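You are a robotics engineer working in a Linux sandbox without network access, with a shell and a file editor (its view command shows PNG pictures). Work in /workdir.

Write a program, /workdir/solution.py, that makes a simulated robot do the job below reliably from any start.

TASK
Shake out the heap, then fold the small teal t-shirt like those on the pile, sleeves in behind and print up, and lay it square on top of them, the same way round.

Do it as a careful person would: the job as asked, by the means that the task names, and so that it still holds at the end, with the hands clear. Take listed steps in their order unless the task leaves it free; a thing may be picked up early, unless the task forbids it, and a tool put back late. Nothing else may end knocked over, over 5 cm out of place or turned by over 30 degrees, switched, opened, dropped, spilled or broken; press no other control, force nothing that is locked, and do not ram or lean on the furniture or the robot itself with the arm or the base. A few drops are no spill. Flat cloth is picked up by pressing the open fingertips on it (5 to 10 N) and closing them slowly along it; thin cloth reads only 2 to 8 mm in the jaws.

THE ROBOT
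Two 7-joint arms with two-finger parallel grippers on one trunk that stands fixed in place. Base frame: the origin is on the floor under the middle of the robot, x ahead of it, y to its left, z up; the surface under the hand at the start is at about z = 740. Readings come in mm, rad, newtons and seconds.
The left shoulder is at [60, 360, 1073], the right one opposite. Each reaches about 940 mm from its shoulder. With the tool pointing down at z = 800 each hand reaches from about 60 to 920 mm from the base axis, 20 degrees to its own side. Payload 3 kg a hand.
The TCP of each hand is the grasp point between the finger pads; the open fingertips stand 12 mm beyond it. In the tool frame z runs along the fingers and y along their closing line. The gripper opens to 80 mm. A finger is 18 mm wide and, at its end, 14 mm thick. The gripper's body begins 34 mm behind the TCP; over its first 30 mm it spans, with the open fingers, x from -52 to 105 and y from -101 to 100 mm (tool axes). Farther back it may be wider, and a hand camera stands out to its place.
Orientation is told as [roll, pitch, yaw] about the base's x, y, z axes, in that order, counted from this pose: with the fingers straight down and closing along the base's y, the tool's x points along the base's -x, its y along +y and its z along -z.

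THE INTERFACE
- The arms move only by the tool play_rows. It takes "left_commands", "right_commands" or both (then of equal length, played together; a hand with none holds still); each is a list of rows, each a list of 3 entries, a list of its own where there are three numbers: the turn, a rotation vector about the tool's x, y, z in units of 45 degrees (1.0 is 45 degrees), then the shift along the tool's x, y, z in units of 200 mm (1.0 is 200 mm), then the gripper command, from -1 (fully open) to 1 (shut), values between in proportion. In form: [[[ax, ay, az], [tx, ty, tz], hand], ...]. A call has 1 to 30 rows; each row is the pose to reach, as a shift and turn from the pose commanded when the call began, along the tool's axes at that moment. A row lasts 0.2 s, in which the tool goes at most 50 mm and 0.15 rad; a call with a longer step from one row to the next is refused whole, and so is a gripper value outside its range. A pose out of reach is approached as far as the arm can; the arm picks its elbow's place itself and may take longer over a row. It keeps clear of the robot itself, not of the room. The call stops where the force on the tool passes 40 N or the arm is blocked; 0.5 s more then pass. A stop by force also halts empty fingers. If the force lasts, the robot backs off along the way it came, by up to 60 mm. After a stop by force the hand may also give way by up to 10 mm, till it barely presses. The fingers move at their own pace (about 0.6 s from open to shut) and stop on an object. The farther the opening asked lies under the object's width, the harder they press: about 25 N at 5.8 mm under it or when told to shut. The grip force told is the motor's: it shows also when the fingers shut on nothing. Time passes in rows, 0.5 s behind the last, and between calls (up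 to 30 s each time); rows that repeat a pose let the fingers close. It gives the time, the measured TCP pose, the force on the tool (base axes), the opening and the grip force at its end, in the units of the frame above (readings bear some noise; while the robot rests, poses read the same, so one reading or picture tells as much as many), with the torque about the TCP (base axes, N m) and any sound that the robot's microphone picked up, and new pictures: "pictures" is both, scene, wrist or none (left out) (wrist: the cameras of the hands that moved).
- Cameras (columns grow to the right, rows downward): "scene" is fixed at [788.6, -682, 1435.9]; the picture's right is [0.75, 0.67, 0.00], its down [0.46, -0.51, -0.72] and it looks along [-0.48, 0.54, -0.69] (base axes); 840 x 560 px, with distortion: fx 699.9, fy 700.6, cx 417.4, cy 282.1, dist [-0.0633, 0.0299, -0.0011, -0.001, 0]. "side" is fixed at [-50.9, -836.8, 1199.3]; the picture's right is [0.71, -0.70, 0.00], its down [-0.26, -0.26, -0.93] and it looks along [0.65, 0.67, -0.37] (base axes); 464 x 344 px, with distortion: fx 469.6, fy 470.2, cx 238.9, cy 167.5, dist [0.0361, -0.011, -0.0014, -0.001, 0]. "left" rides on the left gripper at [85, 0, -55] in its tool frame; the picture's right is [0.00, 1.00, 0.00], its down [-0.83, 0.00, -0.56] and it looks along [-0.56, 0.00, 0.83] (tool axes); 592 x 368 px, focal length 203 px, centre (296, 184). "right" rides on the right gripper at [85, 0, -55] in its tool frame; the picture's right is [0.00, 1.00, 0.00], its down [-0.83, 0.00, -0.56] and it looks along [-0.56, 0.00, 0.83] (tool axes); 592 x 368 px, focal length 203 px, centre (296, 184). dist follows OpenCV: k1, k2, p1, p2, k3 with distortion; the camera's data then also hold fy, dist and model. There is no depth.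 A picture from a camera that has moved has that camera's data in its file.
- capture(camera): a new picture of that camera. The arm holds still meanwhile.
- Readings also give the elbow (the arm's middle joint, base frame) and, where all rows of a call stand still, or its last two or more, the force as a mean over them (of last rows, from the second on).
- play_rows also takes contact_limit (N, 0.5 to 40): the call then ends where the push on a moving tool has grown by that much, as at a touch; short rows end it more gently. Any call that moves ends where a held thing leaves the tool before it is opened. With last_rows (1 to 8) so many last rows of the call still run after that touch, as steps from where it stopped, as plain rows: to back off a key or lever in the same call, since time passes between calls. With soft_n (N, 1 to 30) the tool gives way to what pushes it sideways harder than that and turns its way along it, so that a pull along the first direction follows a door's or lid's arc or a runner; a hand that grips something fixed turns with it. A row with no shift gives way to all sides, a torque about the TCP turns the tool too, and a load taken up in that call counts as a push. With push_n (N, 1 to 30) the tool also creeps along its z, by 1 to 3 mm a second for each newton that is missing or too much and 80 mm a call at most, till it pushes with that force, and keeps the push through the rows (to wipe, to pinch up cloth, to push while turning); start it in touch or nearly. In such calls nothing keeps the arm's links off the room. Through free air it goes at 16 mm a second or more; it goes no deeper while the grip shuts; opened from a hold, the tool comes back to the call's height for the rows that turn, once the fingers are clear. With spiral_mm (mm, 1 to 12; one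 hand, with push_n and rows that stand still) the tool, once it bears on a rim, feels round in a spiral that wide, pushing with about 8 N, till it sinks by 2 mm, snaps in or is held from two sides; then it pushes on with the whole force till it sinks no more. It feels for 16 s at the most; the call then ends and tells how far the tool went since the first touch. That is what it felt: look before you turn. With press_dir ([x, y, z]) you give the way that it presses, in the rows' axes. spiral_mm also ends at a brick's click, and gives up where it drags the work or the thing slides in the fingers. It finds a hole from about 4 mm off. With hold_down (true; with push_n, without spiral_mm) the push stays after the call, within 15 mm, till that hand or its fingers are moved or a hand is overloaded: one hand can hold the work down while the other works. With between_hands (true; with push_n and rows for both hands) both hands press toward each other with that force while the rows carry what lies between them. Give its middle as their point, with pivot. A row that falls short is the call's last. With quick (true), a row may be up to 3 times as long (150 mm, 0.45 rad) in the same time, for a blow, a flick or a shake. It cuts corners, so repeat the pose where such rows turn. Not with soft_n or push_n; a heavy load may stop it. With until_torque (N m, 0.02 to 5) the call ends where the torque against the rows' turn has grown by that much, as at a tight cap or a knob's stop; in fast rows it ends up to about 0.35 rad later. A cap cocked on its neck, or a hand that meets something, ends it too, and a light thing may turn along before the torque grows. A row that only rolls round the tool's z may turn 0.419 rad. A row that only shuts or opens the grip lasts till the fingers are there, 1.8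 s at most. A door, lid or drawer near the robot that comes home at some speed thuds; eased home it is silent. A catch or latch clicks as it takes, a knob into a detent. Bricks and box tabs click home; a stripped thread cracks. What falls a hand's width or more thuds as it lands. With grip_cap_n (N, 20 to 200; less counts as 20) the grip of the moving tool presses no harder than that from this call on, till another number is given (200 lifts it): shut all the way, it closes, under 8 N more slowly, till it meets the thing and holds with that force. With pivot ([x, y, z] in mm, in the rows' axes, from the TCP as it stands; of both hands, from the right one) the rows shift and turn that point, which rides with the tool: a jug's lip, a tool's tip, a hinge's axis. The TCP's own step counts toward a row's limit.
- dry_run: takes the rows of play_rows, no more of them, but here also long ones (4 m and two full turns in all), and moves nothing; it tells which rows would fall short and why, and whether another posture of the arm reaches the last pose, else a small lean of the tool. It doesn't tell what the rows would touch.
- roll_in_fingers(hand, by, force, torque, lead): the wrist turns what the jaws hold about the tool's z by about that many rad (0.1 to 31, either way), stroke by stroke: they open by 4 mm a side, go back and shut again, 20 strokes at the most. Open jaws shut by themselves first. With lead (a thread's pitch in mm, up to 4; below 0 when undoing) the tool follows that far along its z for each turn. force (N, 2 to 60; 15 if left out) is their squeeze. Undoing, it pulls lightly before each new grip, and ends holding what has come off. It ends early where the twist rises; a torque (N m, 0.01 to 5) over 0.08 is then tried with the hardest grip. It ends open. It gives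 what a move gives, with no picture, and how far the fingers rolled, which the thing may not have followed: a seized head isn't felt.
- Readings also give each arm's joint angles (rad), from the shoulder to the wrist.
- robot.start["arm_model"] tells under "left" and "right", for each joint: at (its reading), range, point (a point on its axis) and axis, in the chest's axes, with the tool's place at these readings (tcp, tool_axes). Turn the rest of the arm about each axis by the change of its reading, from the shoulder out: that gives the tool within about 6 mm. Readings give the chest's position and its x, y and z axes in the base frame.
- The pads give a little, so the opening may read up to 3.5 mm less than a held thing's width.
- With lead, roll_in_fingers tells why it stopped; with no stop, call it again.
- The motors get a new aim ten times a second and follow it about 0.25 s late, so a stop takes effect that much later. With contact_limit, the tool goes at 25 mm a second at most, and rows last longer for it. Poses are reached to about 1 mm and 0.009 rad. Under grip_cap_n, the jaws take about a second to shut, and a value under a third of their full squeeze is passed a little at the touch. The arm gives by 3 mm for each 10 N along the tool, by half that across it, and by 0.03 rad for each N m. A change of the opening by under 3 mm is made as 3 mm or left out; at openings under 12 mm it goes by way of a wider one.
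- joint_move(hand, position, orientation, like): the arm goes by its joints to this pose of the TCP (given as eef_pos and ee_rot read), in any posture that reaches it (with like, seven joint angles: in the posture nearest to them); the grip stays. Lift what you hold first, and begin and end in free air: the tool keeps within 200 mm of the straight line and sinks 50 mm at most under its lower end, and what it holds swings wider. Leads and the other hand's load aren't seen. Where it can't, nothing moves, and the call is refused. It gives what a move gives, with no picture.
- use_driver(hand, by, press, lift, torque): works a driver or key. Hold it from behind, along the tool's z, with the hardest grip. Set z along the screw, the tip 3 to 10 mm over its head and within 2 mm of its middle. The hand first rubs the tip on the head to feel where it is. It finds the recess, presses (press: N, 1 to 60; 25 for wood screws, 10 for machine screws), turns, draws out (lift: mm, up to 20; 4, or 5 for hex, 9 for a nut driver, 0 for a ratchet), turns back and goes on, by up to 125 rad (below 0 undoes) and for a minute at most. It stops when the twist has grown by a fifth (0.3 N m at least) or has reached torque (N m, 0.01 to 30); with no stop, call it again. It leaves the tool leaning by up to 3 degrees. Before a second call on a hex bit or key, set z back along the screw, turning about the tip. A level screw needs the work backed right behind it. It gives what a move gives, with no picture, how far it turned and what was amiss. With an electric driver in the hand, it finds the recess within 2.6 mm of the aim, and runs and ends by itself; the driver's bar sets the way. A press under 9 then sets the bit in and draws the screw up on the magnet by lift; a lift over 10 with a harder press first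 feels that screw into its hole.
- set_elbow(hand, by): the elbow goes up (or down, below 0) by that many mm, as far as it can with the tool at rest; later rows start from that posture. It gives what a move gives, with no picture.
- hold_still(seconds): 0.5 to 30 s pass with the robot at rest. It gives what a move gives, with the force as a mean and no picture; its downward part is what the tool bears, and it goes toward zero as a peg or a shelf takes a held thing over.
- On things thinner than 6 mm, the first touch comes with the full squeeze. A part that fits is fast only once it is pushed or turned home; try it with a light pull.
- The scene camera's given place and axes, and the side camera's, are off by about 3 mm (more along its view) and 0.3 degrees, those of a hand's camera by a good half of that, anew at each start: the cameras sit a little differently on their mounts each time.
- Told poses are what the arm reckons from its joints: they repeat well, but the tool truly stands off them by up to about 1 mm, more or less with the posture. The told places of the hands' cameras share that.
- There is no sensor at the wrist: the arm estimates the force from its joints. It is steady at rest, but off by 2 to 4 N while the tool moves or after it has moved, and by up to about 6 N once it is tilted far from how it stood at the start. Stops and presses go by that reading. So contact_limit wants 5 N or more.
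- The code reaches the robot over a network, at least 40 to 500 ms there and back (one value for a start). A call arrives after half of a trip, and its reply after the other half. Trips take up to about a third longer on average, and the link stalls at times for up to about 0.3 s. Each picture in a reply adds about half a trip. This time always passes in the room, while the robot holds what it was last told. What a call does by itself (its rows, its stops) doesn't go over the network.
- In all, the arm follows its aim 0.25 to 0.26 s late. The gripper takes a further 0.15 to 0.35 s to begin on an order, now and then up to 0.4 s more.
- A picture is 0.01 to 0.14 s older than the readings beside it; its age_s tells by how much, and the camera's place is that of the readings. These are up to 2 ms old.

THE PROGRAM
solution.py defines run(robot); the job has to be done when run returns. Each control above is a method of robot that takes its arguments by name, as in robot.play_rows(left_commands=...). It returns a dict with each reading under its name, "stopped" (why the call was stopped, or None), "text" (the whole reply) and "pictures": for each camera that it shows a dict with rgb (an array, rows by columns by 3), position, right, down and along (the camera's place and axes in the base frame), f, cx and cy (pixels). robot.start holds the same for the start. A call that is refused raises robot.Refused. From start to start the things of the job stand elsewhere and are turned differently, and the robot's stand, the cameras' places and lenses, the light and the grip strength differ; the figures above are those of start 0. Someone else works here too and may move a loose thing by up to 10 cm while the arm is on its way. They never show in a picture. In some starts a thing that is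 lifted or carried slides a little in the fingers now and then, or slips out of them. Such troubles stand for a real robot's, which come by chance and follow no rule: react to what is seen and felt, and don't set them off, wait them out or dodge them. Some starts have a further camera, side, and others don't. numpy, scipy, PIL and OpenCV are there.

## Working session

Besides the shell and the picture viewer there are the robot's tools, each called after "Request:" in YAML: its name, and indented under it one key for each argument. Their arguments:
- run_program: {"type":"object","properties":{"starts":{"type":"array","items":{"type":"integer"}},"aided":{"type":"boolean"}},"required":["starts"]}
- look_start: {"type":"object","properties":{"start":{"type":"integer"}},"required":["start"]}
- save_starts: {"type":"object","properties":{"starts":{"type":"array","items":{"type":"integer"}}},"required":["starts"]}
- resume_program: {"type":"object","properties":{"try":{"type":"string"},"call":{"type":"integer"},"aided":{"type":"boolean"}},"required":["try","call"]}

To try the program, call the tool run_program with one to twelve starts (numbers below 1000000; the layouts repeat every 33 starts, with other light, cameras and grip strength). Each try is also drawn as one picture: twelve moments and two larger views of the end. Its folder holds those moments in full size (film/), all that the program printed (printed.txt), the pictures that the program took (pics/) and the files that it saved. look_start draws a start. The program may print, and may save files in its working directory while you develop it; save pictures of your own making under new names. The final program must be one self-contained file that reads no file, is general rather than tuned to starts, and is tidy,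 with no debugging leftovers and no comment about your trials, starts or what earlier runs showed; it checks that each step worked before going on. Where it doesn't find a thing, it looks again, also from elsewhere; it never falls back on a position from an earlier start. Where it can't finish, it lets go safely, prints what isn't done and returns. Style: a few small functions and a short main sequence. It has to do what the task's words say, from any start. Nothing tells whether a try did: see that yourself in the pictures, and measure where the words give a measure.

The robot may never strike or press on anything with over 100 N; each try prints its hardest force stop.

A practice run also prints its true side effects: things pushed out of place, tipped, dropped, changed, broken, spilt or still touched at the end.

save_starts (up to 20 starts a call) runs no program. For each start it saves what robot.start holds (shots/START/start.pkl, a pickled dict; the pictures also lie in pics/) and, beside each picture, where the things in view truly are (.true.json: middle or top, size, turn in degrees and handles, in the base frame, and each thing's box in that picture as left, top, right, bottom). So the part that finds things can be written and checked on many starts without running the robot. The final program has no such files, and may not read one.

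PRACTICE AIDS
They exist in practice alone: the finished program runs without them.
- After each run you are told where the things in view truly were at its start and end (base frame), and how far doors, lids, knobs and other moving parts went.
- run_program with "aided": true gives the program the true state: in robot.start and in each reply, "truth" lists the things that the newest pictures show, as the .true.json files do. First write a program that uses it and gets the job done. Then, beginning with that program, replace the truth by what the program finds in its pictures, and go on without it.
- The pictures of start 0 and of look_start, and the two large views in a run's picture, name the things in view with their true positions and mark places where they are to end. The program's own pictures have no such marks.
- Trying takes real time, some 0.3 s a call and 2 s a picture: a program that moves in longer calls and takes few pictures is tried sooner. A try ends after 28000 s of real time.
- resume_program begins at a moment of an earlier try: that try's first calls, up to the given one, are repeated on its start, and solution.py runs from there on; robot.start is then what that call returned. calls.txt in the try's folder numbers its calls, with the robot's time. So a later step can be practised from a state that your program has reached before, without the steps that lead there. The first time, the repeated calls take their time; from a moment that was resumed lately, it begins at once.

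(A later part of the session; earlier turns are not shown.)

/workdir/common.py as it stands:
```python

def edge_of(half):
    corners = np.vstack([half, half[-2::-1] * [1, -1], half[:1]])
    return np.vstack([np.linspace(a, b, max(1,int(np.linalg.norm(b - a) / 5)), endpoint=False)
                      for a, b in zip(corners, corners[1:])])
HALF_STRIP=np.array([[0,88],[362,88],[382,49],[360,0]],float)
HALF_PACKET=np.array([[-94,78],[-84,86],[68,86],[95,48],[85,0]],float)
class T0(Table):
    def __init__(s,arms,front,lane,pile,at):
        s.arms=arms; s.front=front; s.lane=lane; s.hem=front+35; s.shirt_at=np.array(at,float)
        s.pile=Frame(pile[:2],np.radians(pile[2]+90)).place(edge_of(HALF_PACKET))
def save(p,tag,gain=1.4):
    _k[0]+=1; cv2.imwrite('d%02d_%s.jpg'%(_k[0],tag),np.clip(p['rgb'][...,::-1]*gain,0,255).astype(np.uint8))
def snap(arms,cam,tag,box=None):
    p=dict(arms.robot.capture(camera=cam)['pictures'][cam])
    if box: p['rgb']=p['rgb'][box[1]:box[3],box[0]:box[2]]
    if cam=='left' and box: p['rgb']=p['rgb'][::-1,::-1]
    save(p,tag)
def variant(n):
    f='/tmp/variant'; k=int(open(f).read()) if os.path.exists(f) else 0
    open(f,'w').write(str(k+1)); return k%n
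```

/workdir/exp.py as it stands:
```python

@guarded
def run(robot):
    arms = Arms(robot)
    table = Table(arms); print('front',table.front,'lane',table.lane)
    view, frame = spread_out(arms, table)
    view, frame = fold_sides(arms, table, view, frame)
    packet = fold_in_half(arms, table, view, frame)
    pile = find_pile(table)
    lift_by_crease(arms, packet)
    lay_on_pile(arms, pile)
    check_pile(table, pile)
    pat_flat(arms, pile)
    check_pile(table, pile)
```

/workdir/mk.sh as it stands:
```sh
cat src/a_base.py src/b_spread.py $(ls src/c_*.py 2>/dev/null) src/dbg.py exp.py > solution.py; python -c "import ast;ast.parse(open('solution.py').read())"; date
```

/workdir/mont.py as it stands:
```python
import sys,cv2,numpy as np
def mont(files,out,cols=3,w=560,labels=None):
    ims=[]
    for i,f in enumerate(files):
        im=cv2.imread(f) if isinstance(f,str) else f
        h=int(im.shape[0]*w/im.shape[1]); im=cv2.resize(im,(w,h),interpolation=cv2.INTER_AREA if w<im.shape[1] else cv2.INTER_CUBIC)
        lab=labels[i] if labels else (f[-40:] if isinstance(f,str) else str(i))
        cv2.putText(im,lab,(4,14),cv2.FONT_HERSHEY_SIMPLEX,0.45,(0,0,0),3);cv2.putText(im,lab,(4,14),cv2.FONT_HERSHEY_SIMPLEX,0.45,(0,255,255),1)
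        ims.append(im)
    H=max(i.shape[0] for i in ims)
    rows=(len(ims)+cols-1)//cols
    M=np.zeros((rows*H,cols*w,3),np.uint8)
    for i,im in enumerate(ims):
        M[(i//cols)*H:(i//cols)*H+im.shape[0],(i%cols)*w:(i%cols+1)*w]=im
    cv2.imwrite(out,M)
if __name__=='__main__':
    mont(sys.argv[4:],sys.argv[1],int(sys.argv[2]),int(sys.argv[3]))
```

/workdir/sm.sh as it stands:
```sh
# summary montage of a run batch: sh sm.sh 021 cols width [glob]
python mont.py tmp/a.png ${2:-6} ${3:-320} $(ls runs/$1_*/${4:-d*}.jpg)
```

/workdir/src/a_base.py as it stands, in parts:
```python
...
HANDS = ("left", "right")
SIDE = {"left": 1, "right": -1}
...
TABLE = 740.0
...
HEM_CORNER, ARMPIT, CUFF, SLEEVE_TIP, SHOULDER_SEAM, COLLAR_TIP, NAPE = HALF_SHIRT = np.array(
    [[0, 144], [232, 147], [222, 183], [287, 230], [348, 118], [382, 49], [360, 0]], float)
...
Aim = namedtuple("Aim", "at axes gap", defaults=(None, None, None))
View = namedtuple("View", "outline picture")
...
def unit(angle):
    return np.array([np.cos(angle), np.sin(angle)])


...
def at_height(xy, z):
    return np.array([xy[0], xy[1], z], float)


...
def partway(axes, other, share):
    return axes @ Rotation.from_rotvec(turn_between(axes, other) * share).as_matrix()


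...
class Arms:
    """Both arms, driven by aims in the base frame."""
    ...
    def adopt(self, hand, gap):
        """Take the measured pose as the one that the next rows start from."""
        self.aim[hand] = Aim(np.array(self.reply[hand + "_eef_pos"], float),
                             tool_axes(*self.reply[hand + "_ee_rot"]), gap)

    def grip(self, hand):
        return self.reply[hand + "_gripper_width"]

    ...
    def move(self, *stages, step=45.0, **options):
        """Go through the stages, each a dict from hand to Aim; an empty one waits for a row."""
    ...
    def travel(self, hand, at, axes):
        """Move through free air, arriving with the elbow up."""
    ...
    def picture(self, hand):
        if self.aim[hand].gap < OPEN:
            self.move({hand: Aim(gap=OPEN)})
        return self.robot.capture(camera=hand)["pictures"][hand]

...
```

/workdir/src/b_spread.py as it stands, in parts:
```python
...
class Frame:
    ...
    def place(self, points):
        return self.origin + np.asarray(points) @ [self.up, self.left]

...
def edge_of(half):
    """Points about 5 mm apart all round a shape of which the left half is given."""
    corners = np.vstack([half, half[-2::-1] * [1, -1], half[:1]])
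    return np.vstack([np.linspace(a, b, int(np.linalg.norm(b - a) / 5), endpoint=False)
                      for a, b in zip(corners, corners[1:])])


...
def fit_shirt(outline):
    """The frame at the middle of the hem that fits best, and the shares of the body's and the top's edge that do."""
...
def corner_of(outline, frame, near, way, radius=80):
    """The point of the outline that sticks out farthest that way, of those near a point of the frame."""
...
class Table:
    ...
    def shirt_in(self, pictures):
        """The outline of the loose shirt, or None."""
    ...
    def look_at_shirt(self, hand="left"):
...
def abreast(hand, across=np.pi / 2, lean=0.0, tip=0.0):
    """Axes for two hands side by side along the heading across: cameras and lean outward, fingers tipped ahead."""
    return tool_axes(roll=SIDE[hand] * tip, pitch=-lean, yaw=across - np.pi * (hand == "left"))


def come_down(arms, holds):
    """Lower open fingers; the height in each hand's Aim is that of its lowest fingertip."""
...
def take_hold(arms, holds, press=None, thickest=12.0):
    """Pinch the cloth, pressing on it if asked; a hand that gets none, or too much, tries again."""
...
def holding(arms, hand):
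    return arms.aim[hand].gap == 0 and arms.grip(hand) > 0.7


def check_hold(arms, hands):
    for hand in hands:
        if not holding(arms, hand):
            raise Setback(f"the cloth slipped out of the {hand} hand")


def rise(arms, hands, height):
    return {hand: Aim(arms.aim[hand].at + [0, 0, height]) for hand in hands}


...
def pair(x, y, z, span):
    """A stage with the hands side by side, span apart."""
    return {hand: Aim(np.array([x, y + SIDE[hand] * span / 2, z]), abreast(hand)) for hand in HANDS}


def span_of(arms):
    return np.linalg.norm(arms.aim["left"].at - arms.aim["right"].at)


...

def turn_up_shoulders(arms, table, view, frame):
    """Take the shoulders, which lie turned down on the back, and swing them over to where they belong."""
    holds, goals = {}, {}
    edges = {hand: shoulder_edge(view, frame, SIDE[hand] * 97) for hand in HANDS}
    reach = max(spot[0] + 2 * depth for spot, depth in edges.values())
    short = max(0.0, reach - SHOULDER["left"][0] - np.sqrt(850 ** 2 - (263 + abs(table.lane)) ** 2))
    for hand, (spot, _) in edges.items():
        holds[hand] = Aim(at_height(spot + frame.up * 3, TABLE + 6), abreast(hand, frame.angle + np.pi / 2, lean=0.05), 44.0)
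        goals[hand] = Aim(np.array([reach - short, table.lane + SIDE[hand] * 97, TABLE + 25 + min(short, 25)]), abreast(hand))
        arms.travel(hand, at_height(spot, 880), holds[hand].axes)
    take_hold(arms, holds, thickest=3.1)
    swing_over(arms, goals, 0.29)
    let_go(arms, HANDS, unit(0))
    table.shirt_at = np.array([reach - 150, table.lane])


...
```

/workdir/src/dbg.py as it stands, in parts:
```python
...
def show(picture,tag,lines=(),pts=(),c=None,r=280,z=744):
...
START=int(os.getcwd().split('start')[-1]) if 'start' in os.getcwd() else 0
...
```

View /workdir/tmp/a.png

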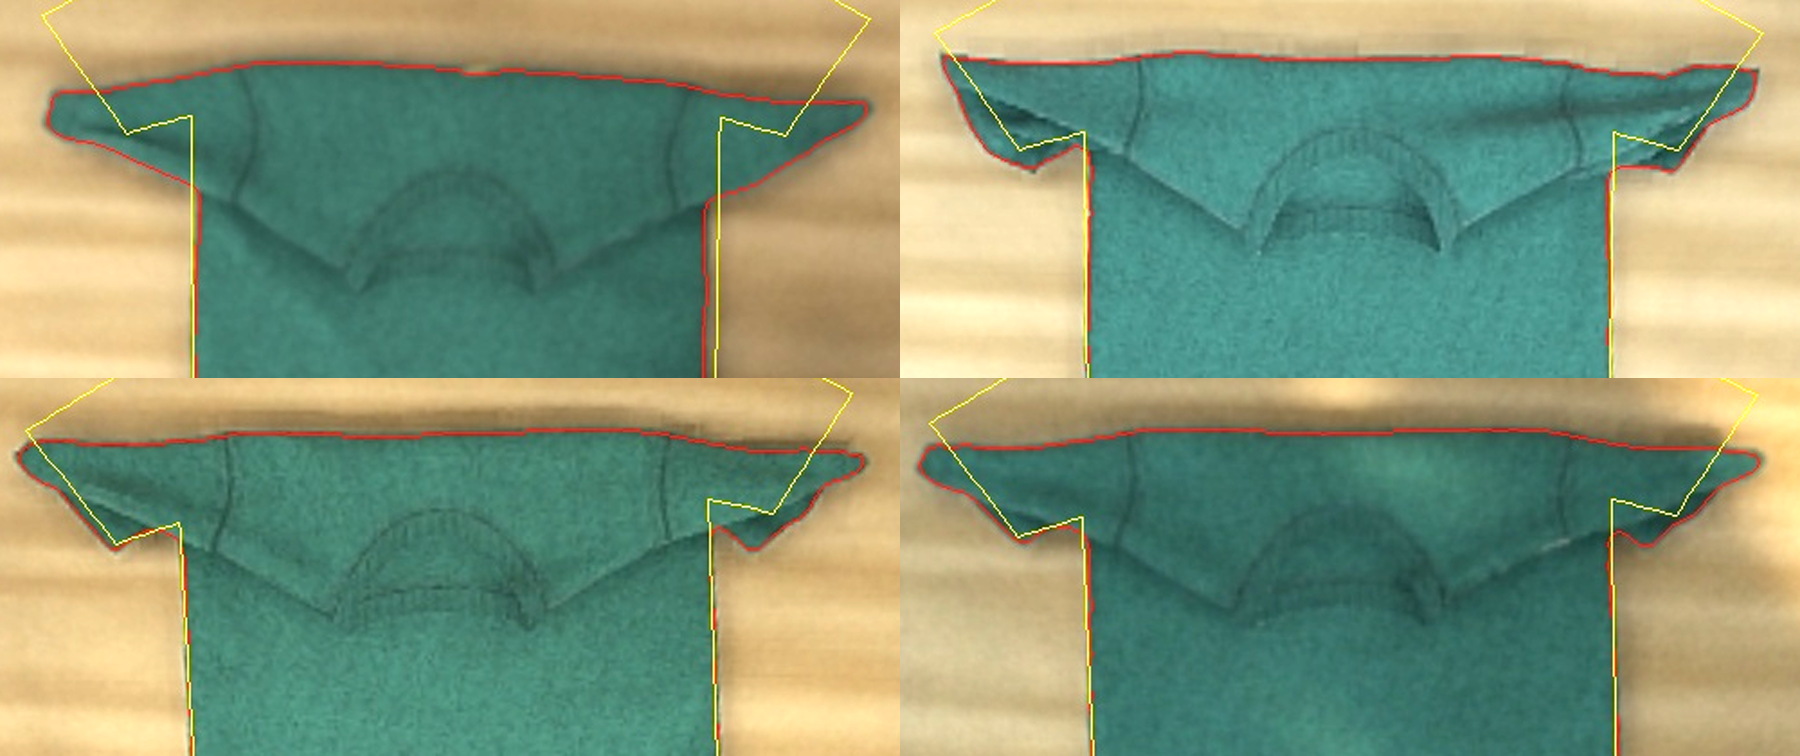

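```bash
cd /workdir && cp exp.py exp_full.py && python - <<'E'
import re
s=open('src/b_spread.py').read()
s=s.replace("def turn_up_shoulders(arms, table, view, frame):","def turn_up_shoulders(arms, table, view, frame, H=6, G=44.0, TH=3.1, IN=3):")
s=s.replace("Aim(at_height(spot + frame.up * 3, TABLE + 6), abreast(hand, frame.angle + np.pi / 2, lean=0.05), 44.0)","Aim(at_height(spot + frame.up * IN, TABLE + H), abreast(hand, frame.angle + np.pi / 2, lean=0.05), G)")
s=s.replace("take_hold(arms, holds, thickest=3.1)","take_hold(arms, holds, thickest=TH)")
open('src/b_spread.py','w').write(s)
E
cat common.py > exp.py; cat >> exp.py <<'E'
INFO={0:(229,-131,(430,-768,-86),(410,-140)),16:(473,0,(700,-492,-66),(620,0)),2:(326,92,(575,-331,-109),(490,85)),6:(228,90,(402,-331,-76),(390,85)),32:(330,50,(629,-376,-125),(490,50))}
@guarded
def run(robot):
    arms=Arms(robot); table=T0(arms,*INFO[START])
    view=View(None,arms.picture('left')); view=view._replace(outline=table.shirt_in([view.picture]))
    frame,body,top=fit_shirt(view.outline)
    turn_up_shoulders(arms,table,view,frame,H=9.5,TH=2.7)
    view = table.look_at_shirt()
    frame, body, top = fit_shirt(view.outline)
    show(view.picture, "flat", [view.outline, frame.place(edge_of(HALF_SHIRT))]); print("flat", round(body, 2), round(top, 2))
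E
head -3 runs/039_start32/printed.txt; sed -n 24,27p runs/039_start16/calls.txt;  sed -n 25,29p runs/039_start2/calls.txt; sh mk.sh
```

```text
  [3] t=4 top 856.0 open 0.23
front 325.0 lane 57.0
grip {'left': 3.4, 'right': 2.8}
24 53.6 s joint_move
25 54.9 s play_rows
26 55.1 s capture
27 58.5 s joint_move
25 45.1 s joint_move
26 48.6 s joint_move
27 49.8 s play_rows
28 50.1 s capture
29 53.4 s joint_move
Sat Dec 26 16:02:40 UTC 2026
```

Request:
resume_program:
  try: "039_start0"
  call: 25

```text
start 0: the program ran to its end; ended at 68 s after 12 calls; force stops 0; side effects: none; picture: runs/040_start0/film.png
truly, at the start (base frame, mm): small teal t-shirt middle [437.0, -487.0, 774.0], its own corners (two of the hem, then the upper outer ends) [[535.0, -458.0, 743.0], [443.0, -452.0, 741.0], [370.0, -413.0, 744.0], [468.0, -584.0, 741.0]], the middle of its top edge [341.0, -525.0, 751.0], 23% lying open; folded teal t-shirt middle [430.0, -768.0, 774.0], turned -86.0 degrees; folded teal t-shirt middle [436.0, -762.0, 754.0], turned -89.0 degrees; shirt board middle [435.0, -764.0, 742.0], turned -88.0 degrees; wooden greeting tag middle [774.0, 65.0, 769.0], turned -90.0 degrees
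truly, at the end (base frame, mm): small teal t-shirt middle [488.0, -137.0, 744.0], its own corners (two of the hem, then the upper outer ends) [[298.0, -270.0, 742.0], [288.0, -10.0, 742.0], [573.0, 85.0, 746.0], [574.0, -342.0, 751.0]], the middle of its top edge [654.0, -127.0, 742.0], 95% lying open; wooden greeting tag middle [774.0, 65.0, 769.0], turned -90.0 degrees
edge 261 99 0.098
edge 254 92 0.087
grip {'left': 1.3, 'right': 2.1}
flat 1.0 1.0
```

Request:
resume_program:
  try: "039_start16"
  call: 25

```text
start 16: the program ran to its end; ended at 78 s after 11 calls; force stops 0; side effects: none; picture: runs/041_start16/film.png
truly, at the start (base frame, mm): small teal t-shirt middle [737.0, -220.0, 774.0], its own corners (two of the hem, then the upper outer ends) [[824.0, -166.0, 743.0], [733.0, -185.0, 741.0], [653.0, -166.0, 744.0], [793.0, -305.0, 741.0]], the middle of its top edge [655.0, -282.0, 751.0], 23% lying open; folded teal t-shirt middle [700.0, -492.0, 774.0], turned -66.0 degrees; folded teal t-shirt middle [701.0, -482.0, 754.0], turned -68.0 degrees
truly, at the end (base frame, mm): small teal t-shirt middle [735.0, -17.0, 745.0], its own corners (two of the hem, then the upper outer ends) [[572.0, -191.0, 742.0], [525.0, 88.0, 751.0], [796.0, 204.0, 751.0], [816.0, -206.0, 754.0]], the middle of its top edge [842.0, 4.0, 766.0], 87% lying open; folded teal t-shirt middle [700.0, -492.0, 774.0], turned -66.0 degrees; folded teal t-shirt middle [701.0, -482.0, 754.0], turned -68.0 degrees; shirt board middle [703.0, -487.0, 742.0], turned -67.0 degrees
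edge 276 80 0.155
edge 274 80 0.145
grip {'left': 2.6, 'right': 2.6}
flat 0.99 0.44
```

Request:
resume_program:
  try: "039_start2"
  call: 27

```text
start 2: the program ran to its end; ended at 78 s after 15 calls; force stops 0; side effects: none; picture: runs/042_start2/film.png
truly, at the start (base frame, mm): small teal t-shirt middle [627.0, -49.0, 774.0], its own corners (two of the hem, then the upper outer ends) [[723.0, -16.0, 743.0], [631.0, -14.0, 741.0], [557.0, 23.0, 744.0], [661.0, -145.0, 741.0]], the middle of its top edge [532.0, -90.0, 751.0], 23% lying open; folded teal t-shirt middle [575.0, -331.0, 774.0], turned -109.0 degrees; folded teal t-shirt middle [579.0, -328.0, 754.0], turned -111.0 degrees; shirt board middle [581.0, -329.0, 742.0], turned -110.0 degrees
truly, at the end (base frame, mm): small teal t-shirt middle [571.0, 94.0, 744.0], its own corners (two of the hem, then the upper outer ends) [[379.0, -53.0, 742.0], [372.0, 226.0, 743.0], [662.0, 316.0, 754.0], [655.0, -117.0, 749.0]], the middle of its top edge [721.0, 98.0, 742.0], 94% lying open; folded teal t-shirt middle [575.0, -331.0, 774.0], turned -109.0 degrees; folded teal t-shirt middle [579.0, -328.0, 754.0], turned -111.0 degrees; shirt board middle [581.0, -329.0, 742.0], turned -110.0 degrees
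edge 281 87 0.074
edge 274 81 0.116
grip {'left': 0.0, 'right': 1.9}
grip {'left': 2.2}
flat 1.0 1.0
```

View /workdir/runs/041_start16/film.png

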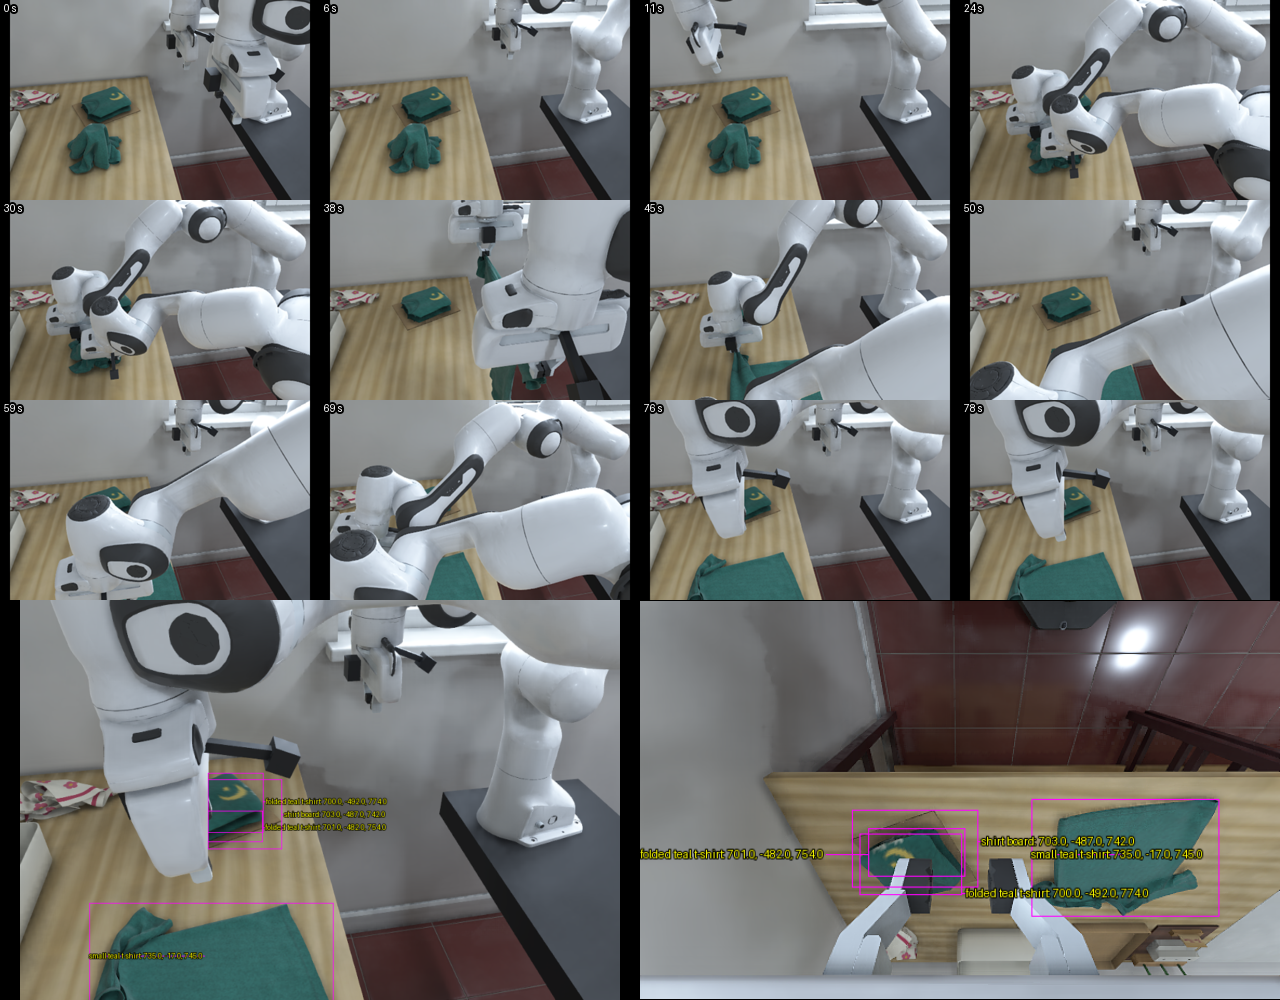

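```bash
cd /workdir && cat common.py > exp.py; cat >> exp.py <<'E'
INFO={0:(229,-131,(430,-768,-86),(410,-140)),16:(473,0,(700,-492,-66),(620,0)),2:(326,92,(575,-331,-109),(490,85)),6:(228,90,(402,-331,-76),(390,85)),32:(325,57,(629,-376,-125),(490,50))}
_so=swing_over; _lg=let_go
def both(arms,tag):
    for h in HANDS: snap(arms,h,tag+h)
    print(tag,[(np.round(arms.reply[h+'_eef_pos']),np.round(arms.reply[h+'_ee_rot'],2),arms.grip(h)) for h in HANDS])
def swing_over(arms, goals, arch):
    both(arms,'held')
    starts = dict(arms.aim)
    ways = {hand: goal.at - starts[hand].at for hand, goal in goals.items()}
    count = int(max(map(np.linalg.norm, ways.values())) / 40) + 4
    stages = [{hand: Aim(starts[hand].at + ways[hand] * (1 - np.cos(angle)) / 2
                         + [0, 0, arch * np.linalg.norm(ways[hand]) * np.sin(angle)],
                         partway(starts[hand].axes, goal.axes, angle / np.pi))
               for hand, goal in goals.items()} for angle in np.linspace(0, np.pi, count + 1)[1:]]
    arms.move(*stages[:count//2]); both(arms,'mid')
    arms.move(*stages[count//2:],{}); both(arms,'end')
def let_go(arms,*a):
    _lg(arms,*a); both(arms,'go')
@guarded
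def run(robot):
    arms=Arms(robot); table=T0(arms,*INFO[START])
    view=View(None,arms.picture('left')); view=view._replace(outline=table.shirt_in([view.picture]))
    frame,body,top=fit_shirt(view.outline)
    turn_up_shoulders(arms,table,view,frame,H=9.5,TH=2.7)
    view = table.look_at_shirt()
    frame, body, top = fit_shirt(view.outline)
    show(view.picture, "flat", [view.outline, frame.place(edge_of(HALF_SHIRT))]); print("flat", round(body, 2), round(top, 2))
E
sh mk.sh
```

```text
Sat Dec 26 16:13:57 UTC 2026
```

Request:
resume_program:
  try: "039_start16"
  call: 25

```text
start 16: the program ran to its end; ended at 87 s after 23 calls; force stops 0; side effects: none; picture: runs/043_start16/film.png
truly, at the start (base frame, mm): small teal t-shirt middle [737.0, -220.0, 774.0], its own corners (two of the hem, then the upper outer ends) [[824.0, -166.0, 743.0], [733.0, -185.0, 741.0], [653.0, -166.0, 744.0], [793.0, -305.0, 741.0]], the middle of its top edge [655.0, -282.0, 751.0], 23% lying open; folded teal t-shirt middle [700.0, -492.0, 774.0], turned -66.0 degrees; folded teal t-shirt middle [701.0, -482.0, 754.0], turned -68.0 degrees
truly, at the end (base frame, mm): small teal t-shirt middle [734.0, -20.0, 744.0], its own corners (two of the hem, then the upper outer ends) [[581.0, -202.0, 742.0], [519.0, 74.0, 752.0], [795.0, 207.0, 749.0], [823.0, -209.0, 755.0]], the middle of its top edge [883.0, 8.0, 742.0], 90% lying open; folded teal t-shirt middle [700.0, -492.0, 774.0], turned -66.0 degrees; folded teal t-shirt middle [701.0, -482.0, 754.0], turned -68.0 degrees; shirt board middle [703.0, -487.0, 742.0], turned -67.0 degrees
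edge 275 80 0.162
edge 275 80 0.15
grip {'left': 1.9, 'right': 2.9}
grip {'right': 2.7}
held [(array([682.,  89., 761.]), array([ 0.  , -0.05, -1.58]), 1.9), (array([ 680., -106.,  764.]), array([-0.  , -0.05,  1.57]), 2.7)]
mid [(array([742.,  92., 807.]), array([-0.  , -0.03, -1.58]), 1.9), (array([ 741., -103.,  809.]), array([-0.  , -0.02,  1.57]), 2.7)]
end [(array([839.,  98., 764.]), array([ 0.22, -0.08, -1.58]), 1.9), (array([839., -98., 765.]), array([-0.23, -0.08,  1.58]), 2.7)]
go [(array([854.,  97., 849.]), array([ 0.3 , -0.1 , -1.59]), 25.9), (array([855., -98., 851.]), array([-0.31, -0.1 ,  1.59]), 25.8)]
flat 0.48 1.0
```

```bash
cd /workdir && sh sm.sh 043 4 440
```

```text
(no output)
```

View /workdir/tmp/a.png

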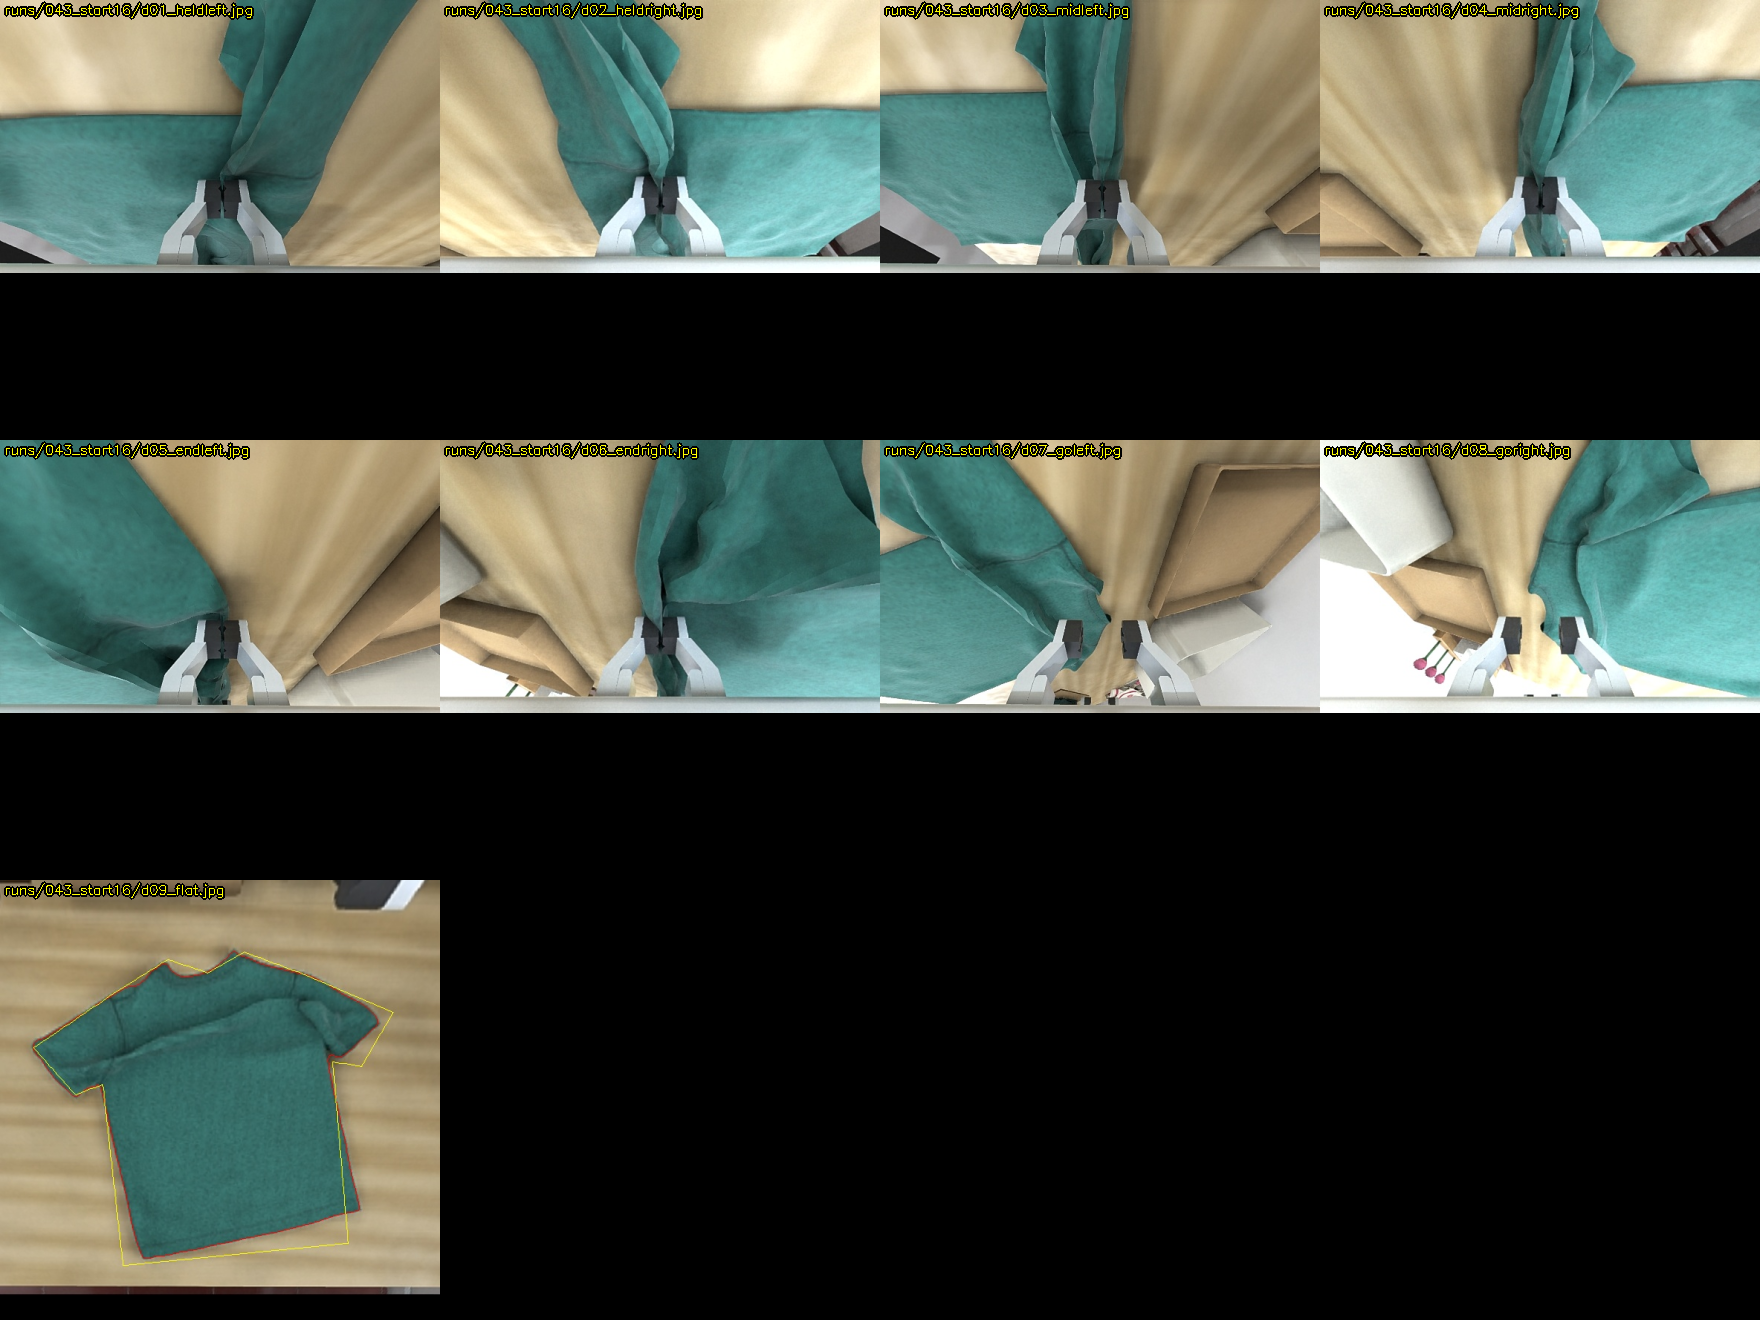

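```bash
cd /workdir && cat common.py > exp.py; cat >> exp.py <<'E'
INFO={0:(229,-131,(430,-768,-86),(410,-140)),16:(473,0,(700,-492,-66),(620,0)),2:(326,92,(575,-331,-109),(490,85)),6:(228,90,(402,-331,-76),(390,85)),32:(325,57,(629,-376,-125),(490,50))}
V=variant(3)
def take_hold(arms, holds, press=None, thickest=12.0):
    for _ in range(3):
        come_down(arms, holds)
        now=dict(arms.aim); G=list(holds.values())[0].gap
        lift=[0,5,3][V]
        st=[{h:Aim(now[h].at+[-(G-g)/2,0,0],gap=g) for h in holds} for g in np.linspace(G,14,4)[1:]]
        st+=[{},{h:Aim(now[h].at+[-(G-14)/2,0,lift]) for h in holds},{h:Aim(now[h].at+[-(G-7)/2,0,lift],gap=0.0) for h in holds},{},{},{}]
        arms.move(*st)
        print("V",V,"grip", {hand: arms.grip(hand) for hand in holds})
        holds = {hand: aim._replace(at=aim.at - [0, 0, 2]) for hand, aim in holds.items() if not holding(arms, hand)}
        if not holds: return
        arms.move({hand: Aim(gap=aim.gap) for hand, aim in holds.items()}, {}, rise(arms, holds, 45))
@guarded
def run(robot):
    arms=Arms(robot); table=T0(arms,*INFO[START])
    view=View(None,arms.picture('left')); view=view._replace(outline=table.shirt_in([view.picture]))
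    frame,body,top=fit_shirt(view.outline)
    turn_up_shoulders(arms,table,view,frame,H=[9,6,8][V],G=[44.,44.,32.][V],IN=[12,12,7][V])
    view = table.look_at_shirt()
    frame, body, top = fit_shirt(view.outline)
    show(view.picture, "flat", [view.outline, frame.place(edge_of(HALF_SHIRT))]); print("flat", round(body, 2), round(top, 2))
E
echo 0 > /tmp/variant; sh mk.sh
```

```text
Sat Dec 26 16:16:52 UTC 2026
```

Request:
resume_program:
  try: "039_start16"
  call: 25

```text
start 16: the program ran to its end; ended at 80 s after 11 calls; force stops 0; side effects: none; picture: runs/044_start16/film.png
truly, at the start (base frame, mm): small teal t-shirt middle [737.0, -220.0, 774.0], its own corners (two of the hem, then the upper outer ends) [[824.0, -166.0, 743.0], [733.0, -185.0, 741.0], [653.0, -166.0, 744.0], [793.0, -305.0, 741.0]], the middle of its top edge [655.0, -282.0, 751.0], 23% lying open; folded teal t-shirt middle [700.0, -492.0, 774.0], turned -66.0 degrees; folded teal t-shirt middle [701.0, -482.0, 754.0], turned -68.0 degrees
truly, at the end (base frame, mm): small teal t-shirt middle [755.0, -1.0, 746.0], its own corners (two of the hem, then the upper outer ends) [[568.0, -135.0, 752.0], [581.0, 144.0, 749.0], [806.0, 199.0, 752.0], [809.0, -202.0, 755.0]], the middle of its top edge [819.0, 0.0, 747.0], 77% lying open; folded teal t-shirt middle [700.0, -492.0, 774.0], turned -66.0 degrees; folded teal t-shirt middle [701.0, -482.0, 754.0], turned -68.0 degrees; shirt board middle [703.0, -487.0, 742.0], turned -67.0 degrees
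edge 275 80 0.162
edge 275 80 0.15
V 0 grip {'left': 4.6, 'right': 5.8}
flat 1.0 0.0
```

Request:
resume_program:
  try: "039_start16"
  call: 25

```text
start 16: the program ran to its end; ended at 79 s after 11 calls; force stops 0; side effects: none; picture: runs/045_start16/film.png
truly, at the start (base frame, mm): small teal t-shirt middle [737.0, -220.0, 774.0], its own corners (two of the hem, then the upper outer ends) [[824.0, -166.0, 743.0], [733.0, -185.0, 741.0], [653.0, -166.0, 744.0], [793.0, -305.0, 741.0]], the middle of its top edge [655.0, -282.0, 751.0], 23% lying open; folded teal t-shirt middle [700.0, -492.0, 774.0], turned -66.0 degrees; folded teal t-shirt middle [701.0, -482.0, 754.0], turned -68.0 degrees
truly, at the end (base frame, mm): small teal t-shirt middle [756.0, 0.0, 746.0], its own corners (two of the hem, then the upper outer ends) [[568.0, -136.0, 752.0], [580.0, 144.0, 749.0], [805.0, 200.0, 752.0], [818.0, -198.0, 756.0]], the middle of its top edge [822.0, 2.0, 748.0], 78% lying open; folded teal t-shirt middle [700.0, -492.0, 774.0], turned -66.0 degrees; folded teal t-shirt middle [701.0, -482.0, 754.0], turned -68.0 degrees; shirt board middle [703.0, -487.0, 742.0], turned -67.0 degrees
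edge 275 80 0.162
edge 275 80 0.15
V 1 grip {'left': 5.0, 'right': 4.2}
flat 1.0 0.0
```

Request:
resume_program:
  try: "039_start16"
  call: 25

```text
start 16: the program ran to its end; ended at 80 s after 11 calls; force stops 0; side effects: none; picture: runs/046_start16/film.png
truly, at the start (base frame, mm): small teal t-shirt middle [737.0, -220.0, 774.0], its own corners (two of the hem, then the upper outer ends) [[824.0, -166.0, 743.0], [733.0, -185.0, 741.0], [653.0, -166.0, 744.0], [793.0, -305.0, 741.0]], the middle of its top edge [655.0, -282.0, 751.0], 23% lying open; folded teal t-shirt middle [700.0, -492.0, 774.0], turned -66.0 degrees; folded teal t-shirt middle [701.0, -482.0, 754.0], turned -68.0 degrees
truly, at the end (base frame, mm): small teal t-shirt middle [730.0, -20.0, 745.0], its own corners (two of the hem, then the upper outer ends) [[582.0, -201.0, 742.0], [519.0, 73.0, 753.0], [793.0, 207.0, 750.0], [799.0, -210.0, 752.0]], the middle of its top edge [878.0, 2.0, 742.0], 88% lying open; folded teal t-shirt middle [700.0, -492.0, 774.0], turned -66.0 degrees; folded teal t-shirt middle [701.0, -482.0, 754.0], turned -68.0 degrees; shirt board middle [703.0, -487.0, 742.0], turned -67.0 degrees
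edge 275 80 0.162
edge 275 80 0.15
V 2 grip {'left': 2.2, 'right': 3.7}
flat 0.67 0.64
```

```bash
cd /workdir && python mont.py tmp/a.png 3 500 runs/04[456]_*/d*.jpg
```

```text
(no output)
```

View /workdir/tmp/a.png

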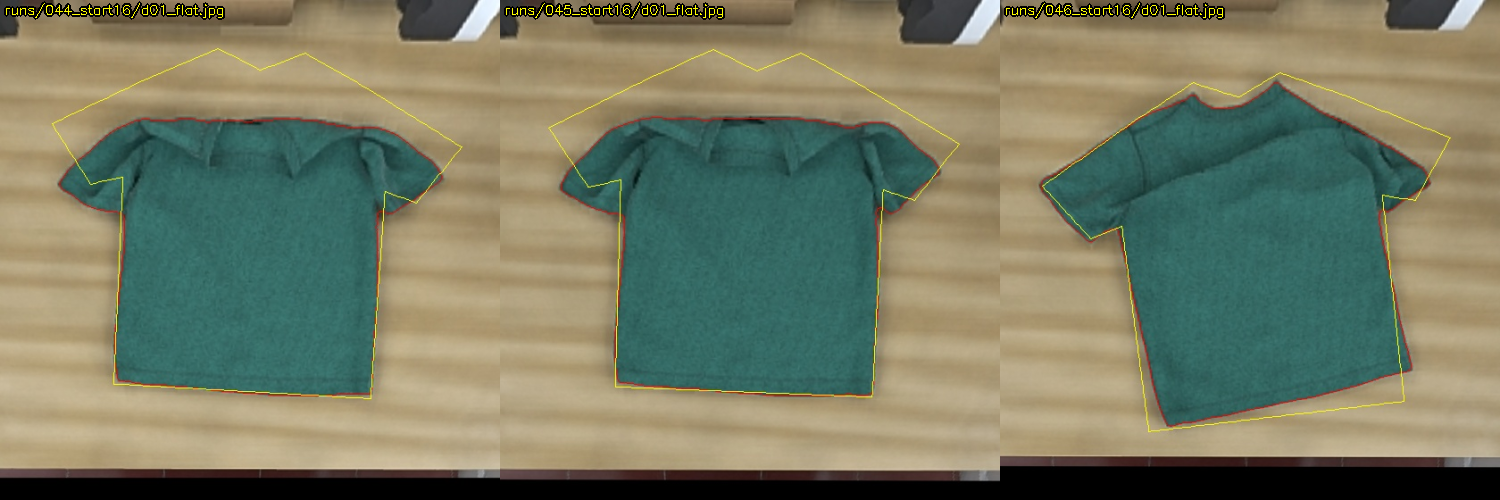

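```bash
cd /workdir && cat common.py > exp.py; cat >> exp.py <<'E'
INFO={0:(229,-131,(430,-768,-86),(410,-140)),16:(473,0,(700,-492,-66),(620,0)),2:(326,92,(575,-331,-109),(490,85)),6:(228,90,(402,-331,-76),(390,85)),32:(325,57,(629,-376,-125),(490,50))}
V=variant(3)
@guarded
def run(robot):
    arms=Arms(robot); table=T0(arms,*INFO[START])
    view=View(None,arms.picture('left')); view=view._replace(outline=table.shirt_in([view.picture]))
    frame,body,top=fit_shirt(view.outline)
    turn_up_shoulders(arms,table,view,frame,H=[9,6,9][V],G=[26.,22.,38.][V],IN=[0,-2,-8][V],TH=2.7)
    view = table.look_at_shirt()
    frame, body, top = fit_shirt(view.outline)
    show(view.picture, "flat", [view.outline, frame.place(edge_of(HALF_SHIRT))]); print("flat", round(body, 2), round(top, 2))
E
echo 0 > /tmp/variant; sh mk.sh
```

```text
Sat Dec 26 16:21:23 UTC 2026
```

Request:
resume_program:
  try: "039_start16"
  call: 25

```text
start 16: the program ran to its end; ended at 78 s after 12 calls; force stops 0; side effects: eid tee is still touched; picture: runs/047_start16/film.png
truly, at the start (base frame, mm): small teal t-shirt middle [737.0, -220.0, 774.0], its own corners (two of the hem, then the upper outer ends) [[824.0, -166.0, 743.0], [733.0, -185.0, 741.0], [653.0, -166.0, 744.0], [793.0, -305.0, 741.0]], the middle of its top edge [655.0, -282.0, 751.0], 23% lying open; folded teal t-shirt middle [700.0, -492.0, 774.0], turned -66.0 degrees; folded teal t-shirt middle [701.0, -482.0, 754.0], turned -68.0 degrees
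truly, at the end (base frame, mm): small teal t-shirt middle [658.0, -10.0, 746.0], its own corners (two of the hem, then the upper outer ends) [[487.0, -151.0, 742.0], [491.0, 124.0, 742.0], [745.0, 203.0, 749.0], [717.0, -228.0, 754.0]], the middle of its top edge [660.0, -10.0, 749.0], 72% lying open; folded teal t-shirt middle [701.0, -482.0, 754.0], turned -68.0 degrees; shirt board middle [703.0, -487.0, 742.0], turned -67.0 degrees; folded teal t-shirt middle [700.0, -492.0, 774.0], turned -66.0 degrees; wooden greeting tag middle [1024.0, 315.0, 769.0], turned -90.0 degrees; gift tray middle [1122.0, 65.0, 755.0], turned -90.0 degrees
edge 275 80 0.162
edge 275 80 0.15
grip {'left': 0.0, 'right': 1.8}
grip {'left': 0.0}
grip {'left': 0.0}
FAIL Setback('the fingers do not get a good hold of the cloth') ['turn_up_shoulders', 'take_hold'] call 12
```

Request:
resume_program:
  try: "039_start16"
  call: 25

```text
start 16: the program ran to its end; ended at 96 s after 17 calls; force stops 0; side effects: none; picture: runs/048_start16/film.png
truly, at the start (base frame, mm): small teal t-shirt middle [737.0, -220.0, 774.0], its own corners (two of the hem, then the upper outer ends) [[824.0, -166.0, 743.0], [733.0, -185.0, 741.0], [653.0, -166.0, 744.0], [793.0, -305.0, 741.0]], the middle of its top edge [655.0, -282.0, 751.0], 23% lying open; folded teal t-shirt middle [700.0, -492.0, 774.0], turned -66.0 degrees; folded teal t-shirt middle [701.0, -482.0, 754.0], turned -68.0 degrees
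truly, at the end (base frame, mm): small teal t-shirt middle [703.0, -1.0, 744.0], its own corners (two of the hem, then the upper outer ends) [[505.0, -141.0, 742.0], [510.0, 136.0, 742.0], [806.0, 208.0, 750.0], [786.0, -203.0, 755.0]], the middle of its top edge [864.0, 1.0, 742.0], 93% lying open; folded teal t-shirt middle [700.0, -492.0, 774.0], turned -66.0 degrees; folded teal t-shirt middle [701.0, -482.0, 754.0], turned -68.0 degrees; shirt board middle [703.0, -487.0, 742.0], turned -67.0 degrees
edge 275 80 0.162
edge 275 80 0.15
grip {'left': 0.0, 'right': 1.3}
grip {'left': 0.0}
grip {'left': 1.4}
flat 1.0 1.0
```

Request:
resume_program:
  try: "039_start16"
  call: 25

```text
start 16: the program ran to its end; ended at 83 s after 12 calls; force stops 0; side effects: eid tee is still touched; picture: runs/049_start16/film.png
truly, at the start (base frame, mm): small teal t-shirt middle [737.0, -220.0, 774.0], its own corners (two of the hem, then the upper outer ends) [[824.0, -166.0, 743.0], [733.0, -185.0, 741.0], [653.0, -166.0, 744.0], [793.0, -305.0, 741.0]], the middle of its top edge [655.0, -282.0, 751.0], 23% lying open; folded teal t-shirt middle [700.0, -492.0, 774.0], turned -66.0 degrees; folded teal t-shirt middle [701.0, -482.0, 754.0], turned -68.0 degrees
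truly, at the end (base frame, mm): small teal t-shirt middle [657.0, -10.0, 746.0], its own corners (two of the hem, then the upper outer ends) [[484.0, -148.0, 742.0], [493.0, 127.0, 742.0], [747.0, 201.0, 748.0], [717.0, -228.0, 755.0]], the middle of its top edge [656.0, -10.0, 747.0], 71% lying open; folded teal t-shirt middle [701.0, -482.0, 754.0], turned -68.0 degrees; shirt board middle [703.0, -487.0, 742.0], turned -67.0 degrees; folded teal t-shirt middle [700.0, -492.0, 774.0], turned -66.0 degrees; wooden greeting tag middle [1024.0, 315.0, 769.0], turned -90.0 degrees
edge 275 80 0.162
edge 275 80 0.15
grip {'left': 0.0, 'right': 1.6}
grip {'left': 0.0}
grip {'left': 0.0}
FAIL Setback('the fingers do not get a good hold of the cloth') ['turn_up_shoulders', 'take_hold'] call 12
```

```bash
cd /workdir && python mont.py tmp/a.png 3 500 runs/04[789]_*/d*.jpg
```

```text
(no output)
```

View /workdir/tmp/a.png

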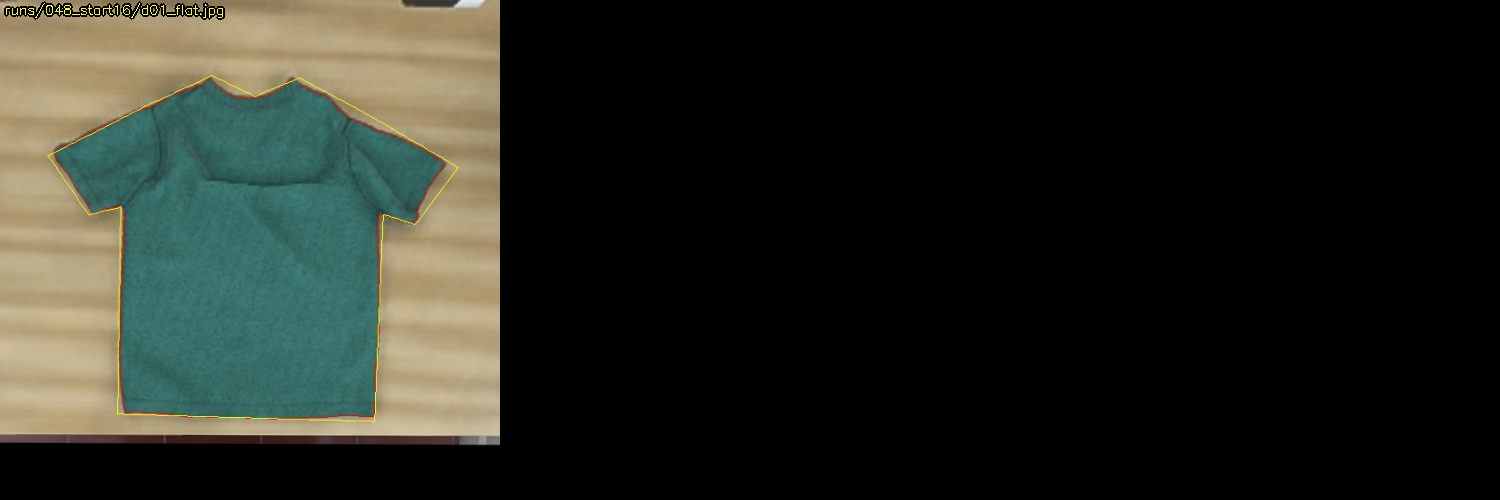

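```bash
cd /workdir && cat common.py > exp.py; cat >> exp.py <<'E'
INFO={0:(229,-131,(430,-768,-86),(410,-140)),16:(473,0,(700,-492,-66),(620,0)),2:(326,92,(575,-331,-109),(490,85)),6:(228,90,(402,-331,-76),(390,85)),32:(325,57,(629,-376,-125),(490,50))}
def hang_by_hem(arms,table,view,frame):
    holds={}
    for hand in HANDS:
        m=np.array([1,SIDE[hand]])
        corner=corner_of(view.outline,frame,HEM_CORNER*m,[-1,1]*m)+[8,-12]*m
        holds[hand]=Aim(at_height(frame.place(corner),TABLE+0.5),abreast(hand,frame.angle+np.pi/2,0.1),36.0)
    for hand in HANDS: arms.travel(hand,at_height(holds[hand].at,860),holds[hand].axes)
    take_hold(arms,holds)
    span=span_of(arms)+4; x=table.hem; y=table.lane
    arms.move(pair(x+60,y,TABLE+150,span),pair(x+250,y,TABLE+440,span),pair(x+390,y,TABLE+440,span),{},{})
    check_hold(arms,HANDS)
    arms.move(*(pair(x+390, y, z, span) for z in (1180, 1240, 1160, 1240, 1160, 1170)), step=140, quick=True)
    snap(arms,'scene','hang')
    arms.move(pair(x+390,y,TABLE+392,span),pair(x+8,y,TABLE+22,span),{},step=40)
    let_go(arms,HANDS,-unit(0))
    table.shirt_at=np.array([x+190,y])
@guarded
def run(robot):
    arms=Arms(robot); table=T0(arms,*INFO[START])
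    view=View(None,arms.picture('left')); view=view._replace(outline=table.shirt_in([view.picture]))
    frame,body,top=fit_shirt(view.outline)
    hang_by_hem(arms,table,view,frame)
    view = table.look_at_shirt()
    frame, body, top = fit_shirt(view.outline)
    show(view.picture, "flat", [view.outline, frame.place(edge_of(HALF_SHIRT))]); print("flat", round(body, 2), round(top, 2))
E
sh mk.sh
```

```text
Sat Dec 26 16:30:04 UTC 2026
```

Request:
resume_program:
  try: "039_start16"
  call: 25

```text
start 16: the program ran to its end; ended at 71 s after 7 calls; force stops 0; side effects: eid tee is still touched; picture: runs/050_start16/film.png
truly, at the start (base frame, mm): small teal t-shirt middle [737.0, -220.0, 774.0], its own corners (two of the hem, then the upper outer ends) [[824.0, -166.0, 743.0], [733.0, -185.0, 741.0], [653.0, -166.0, 744.0], [793.0, -305.0, 741.0]], the middle of its top edge [655.0, -282.0, 751.0], 23% lying open; folded teal t-shirt middle [700.0, -492.0, 774.0], turned -66.0 degrees; folded teal t-shirt middle [701.0, -482.0, 754.0], turned -68.0 degrees
truly, at the end (base frame, mm): small teal t-shirt middle [914.0, -4.0, 994.0], its own corners (two of the hem, then the upper outer ends) [[900.0, -146.0, 1180.0], [904.0, 134.0, 1173.0], [900.0, 168.0, 879.0], [912.0, -184.0, 881.0]], the middle of its top edge [905.0, -6.0, 820.0], 16% lying open
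grip {'left': 2.6, 'right': 3.2}
  [7] left hand out of reach, approached as far as the arm can row 2 (row 2: the arm is stretched; short by 53.0 mm and 0.0 rad)
  [7] right hand out of reach, approached as far as the arm can row 2 (row 2: the arm is stretched; short by 50.0 mm and 0.0 rad)
FAIL Setback('a hand did not get where it should') ['hang_by_hem', 'move'] call 7
```

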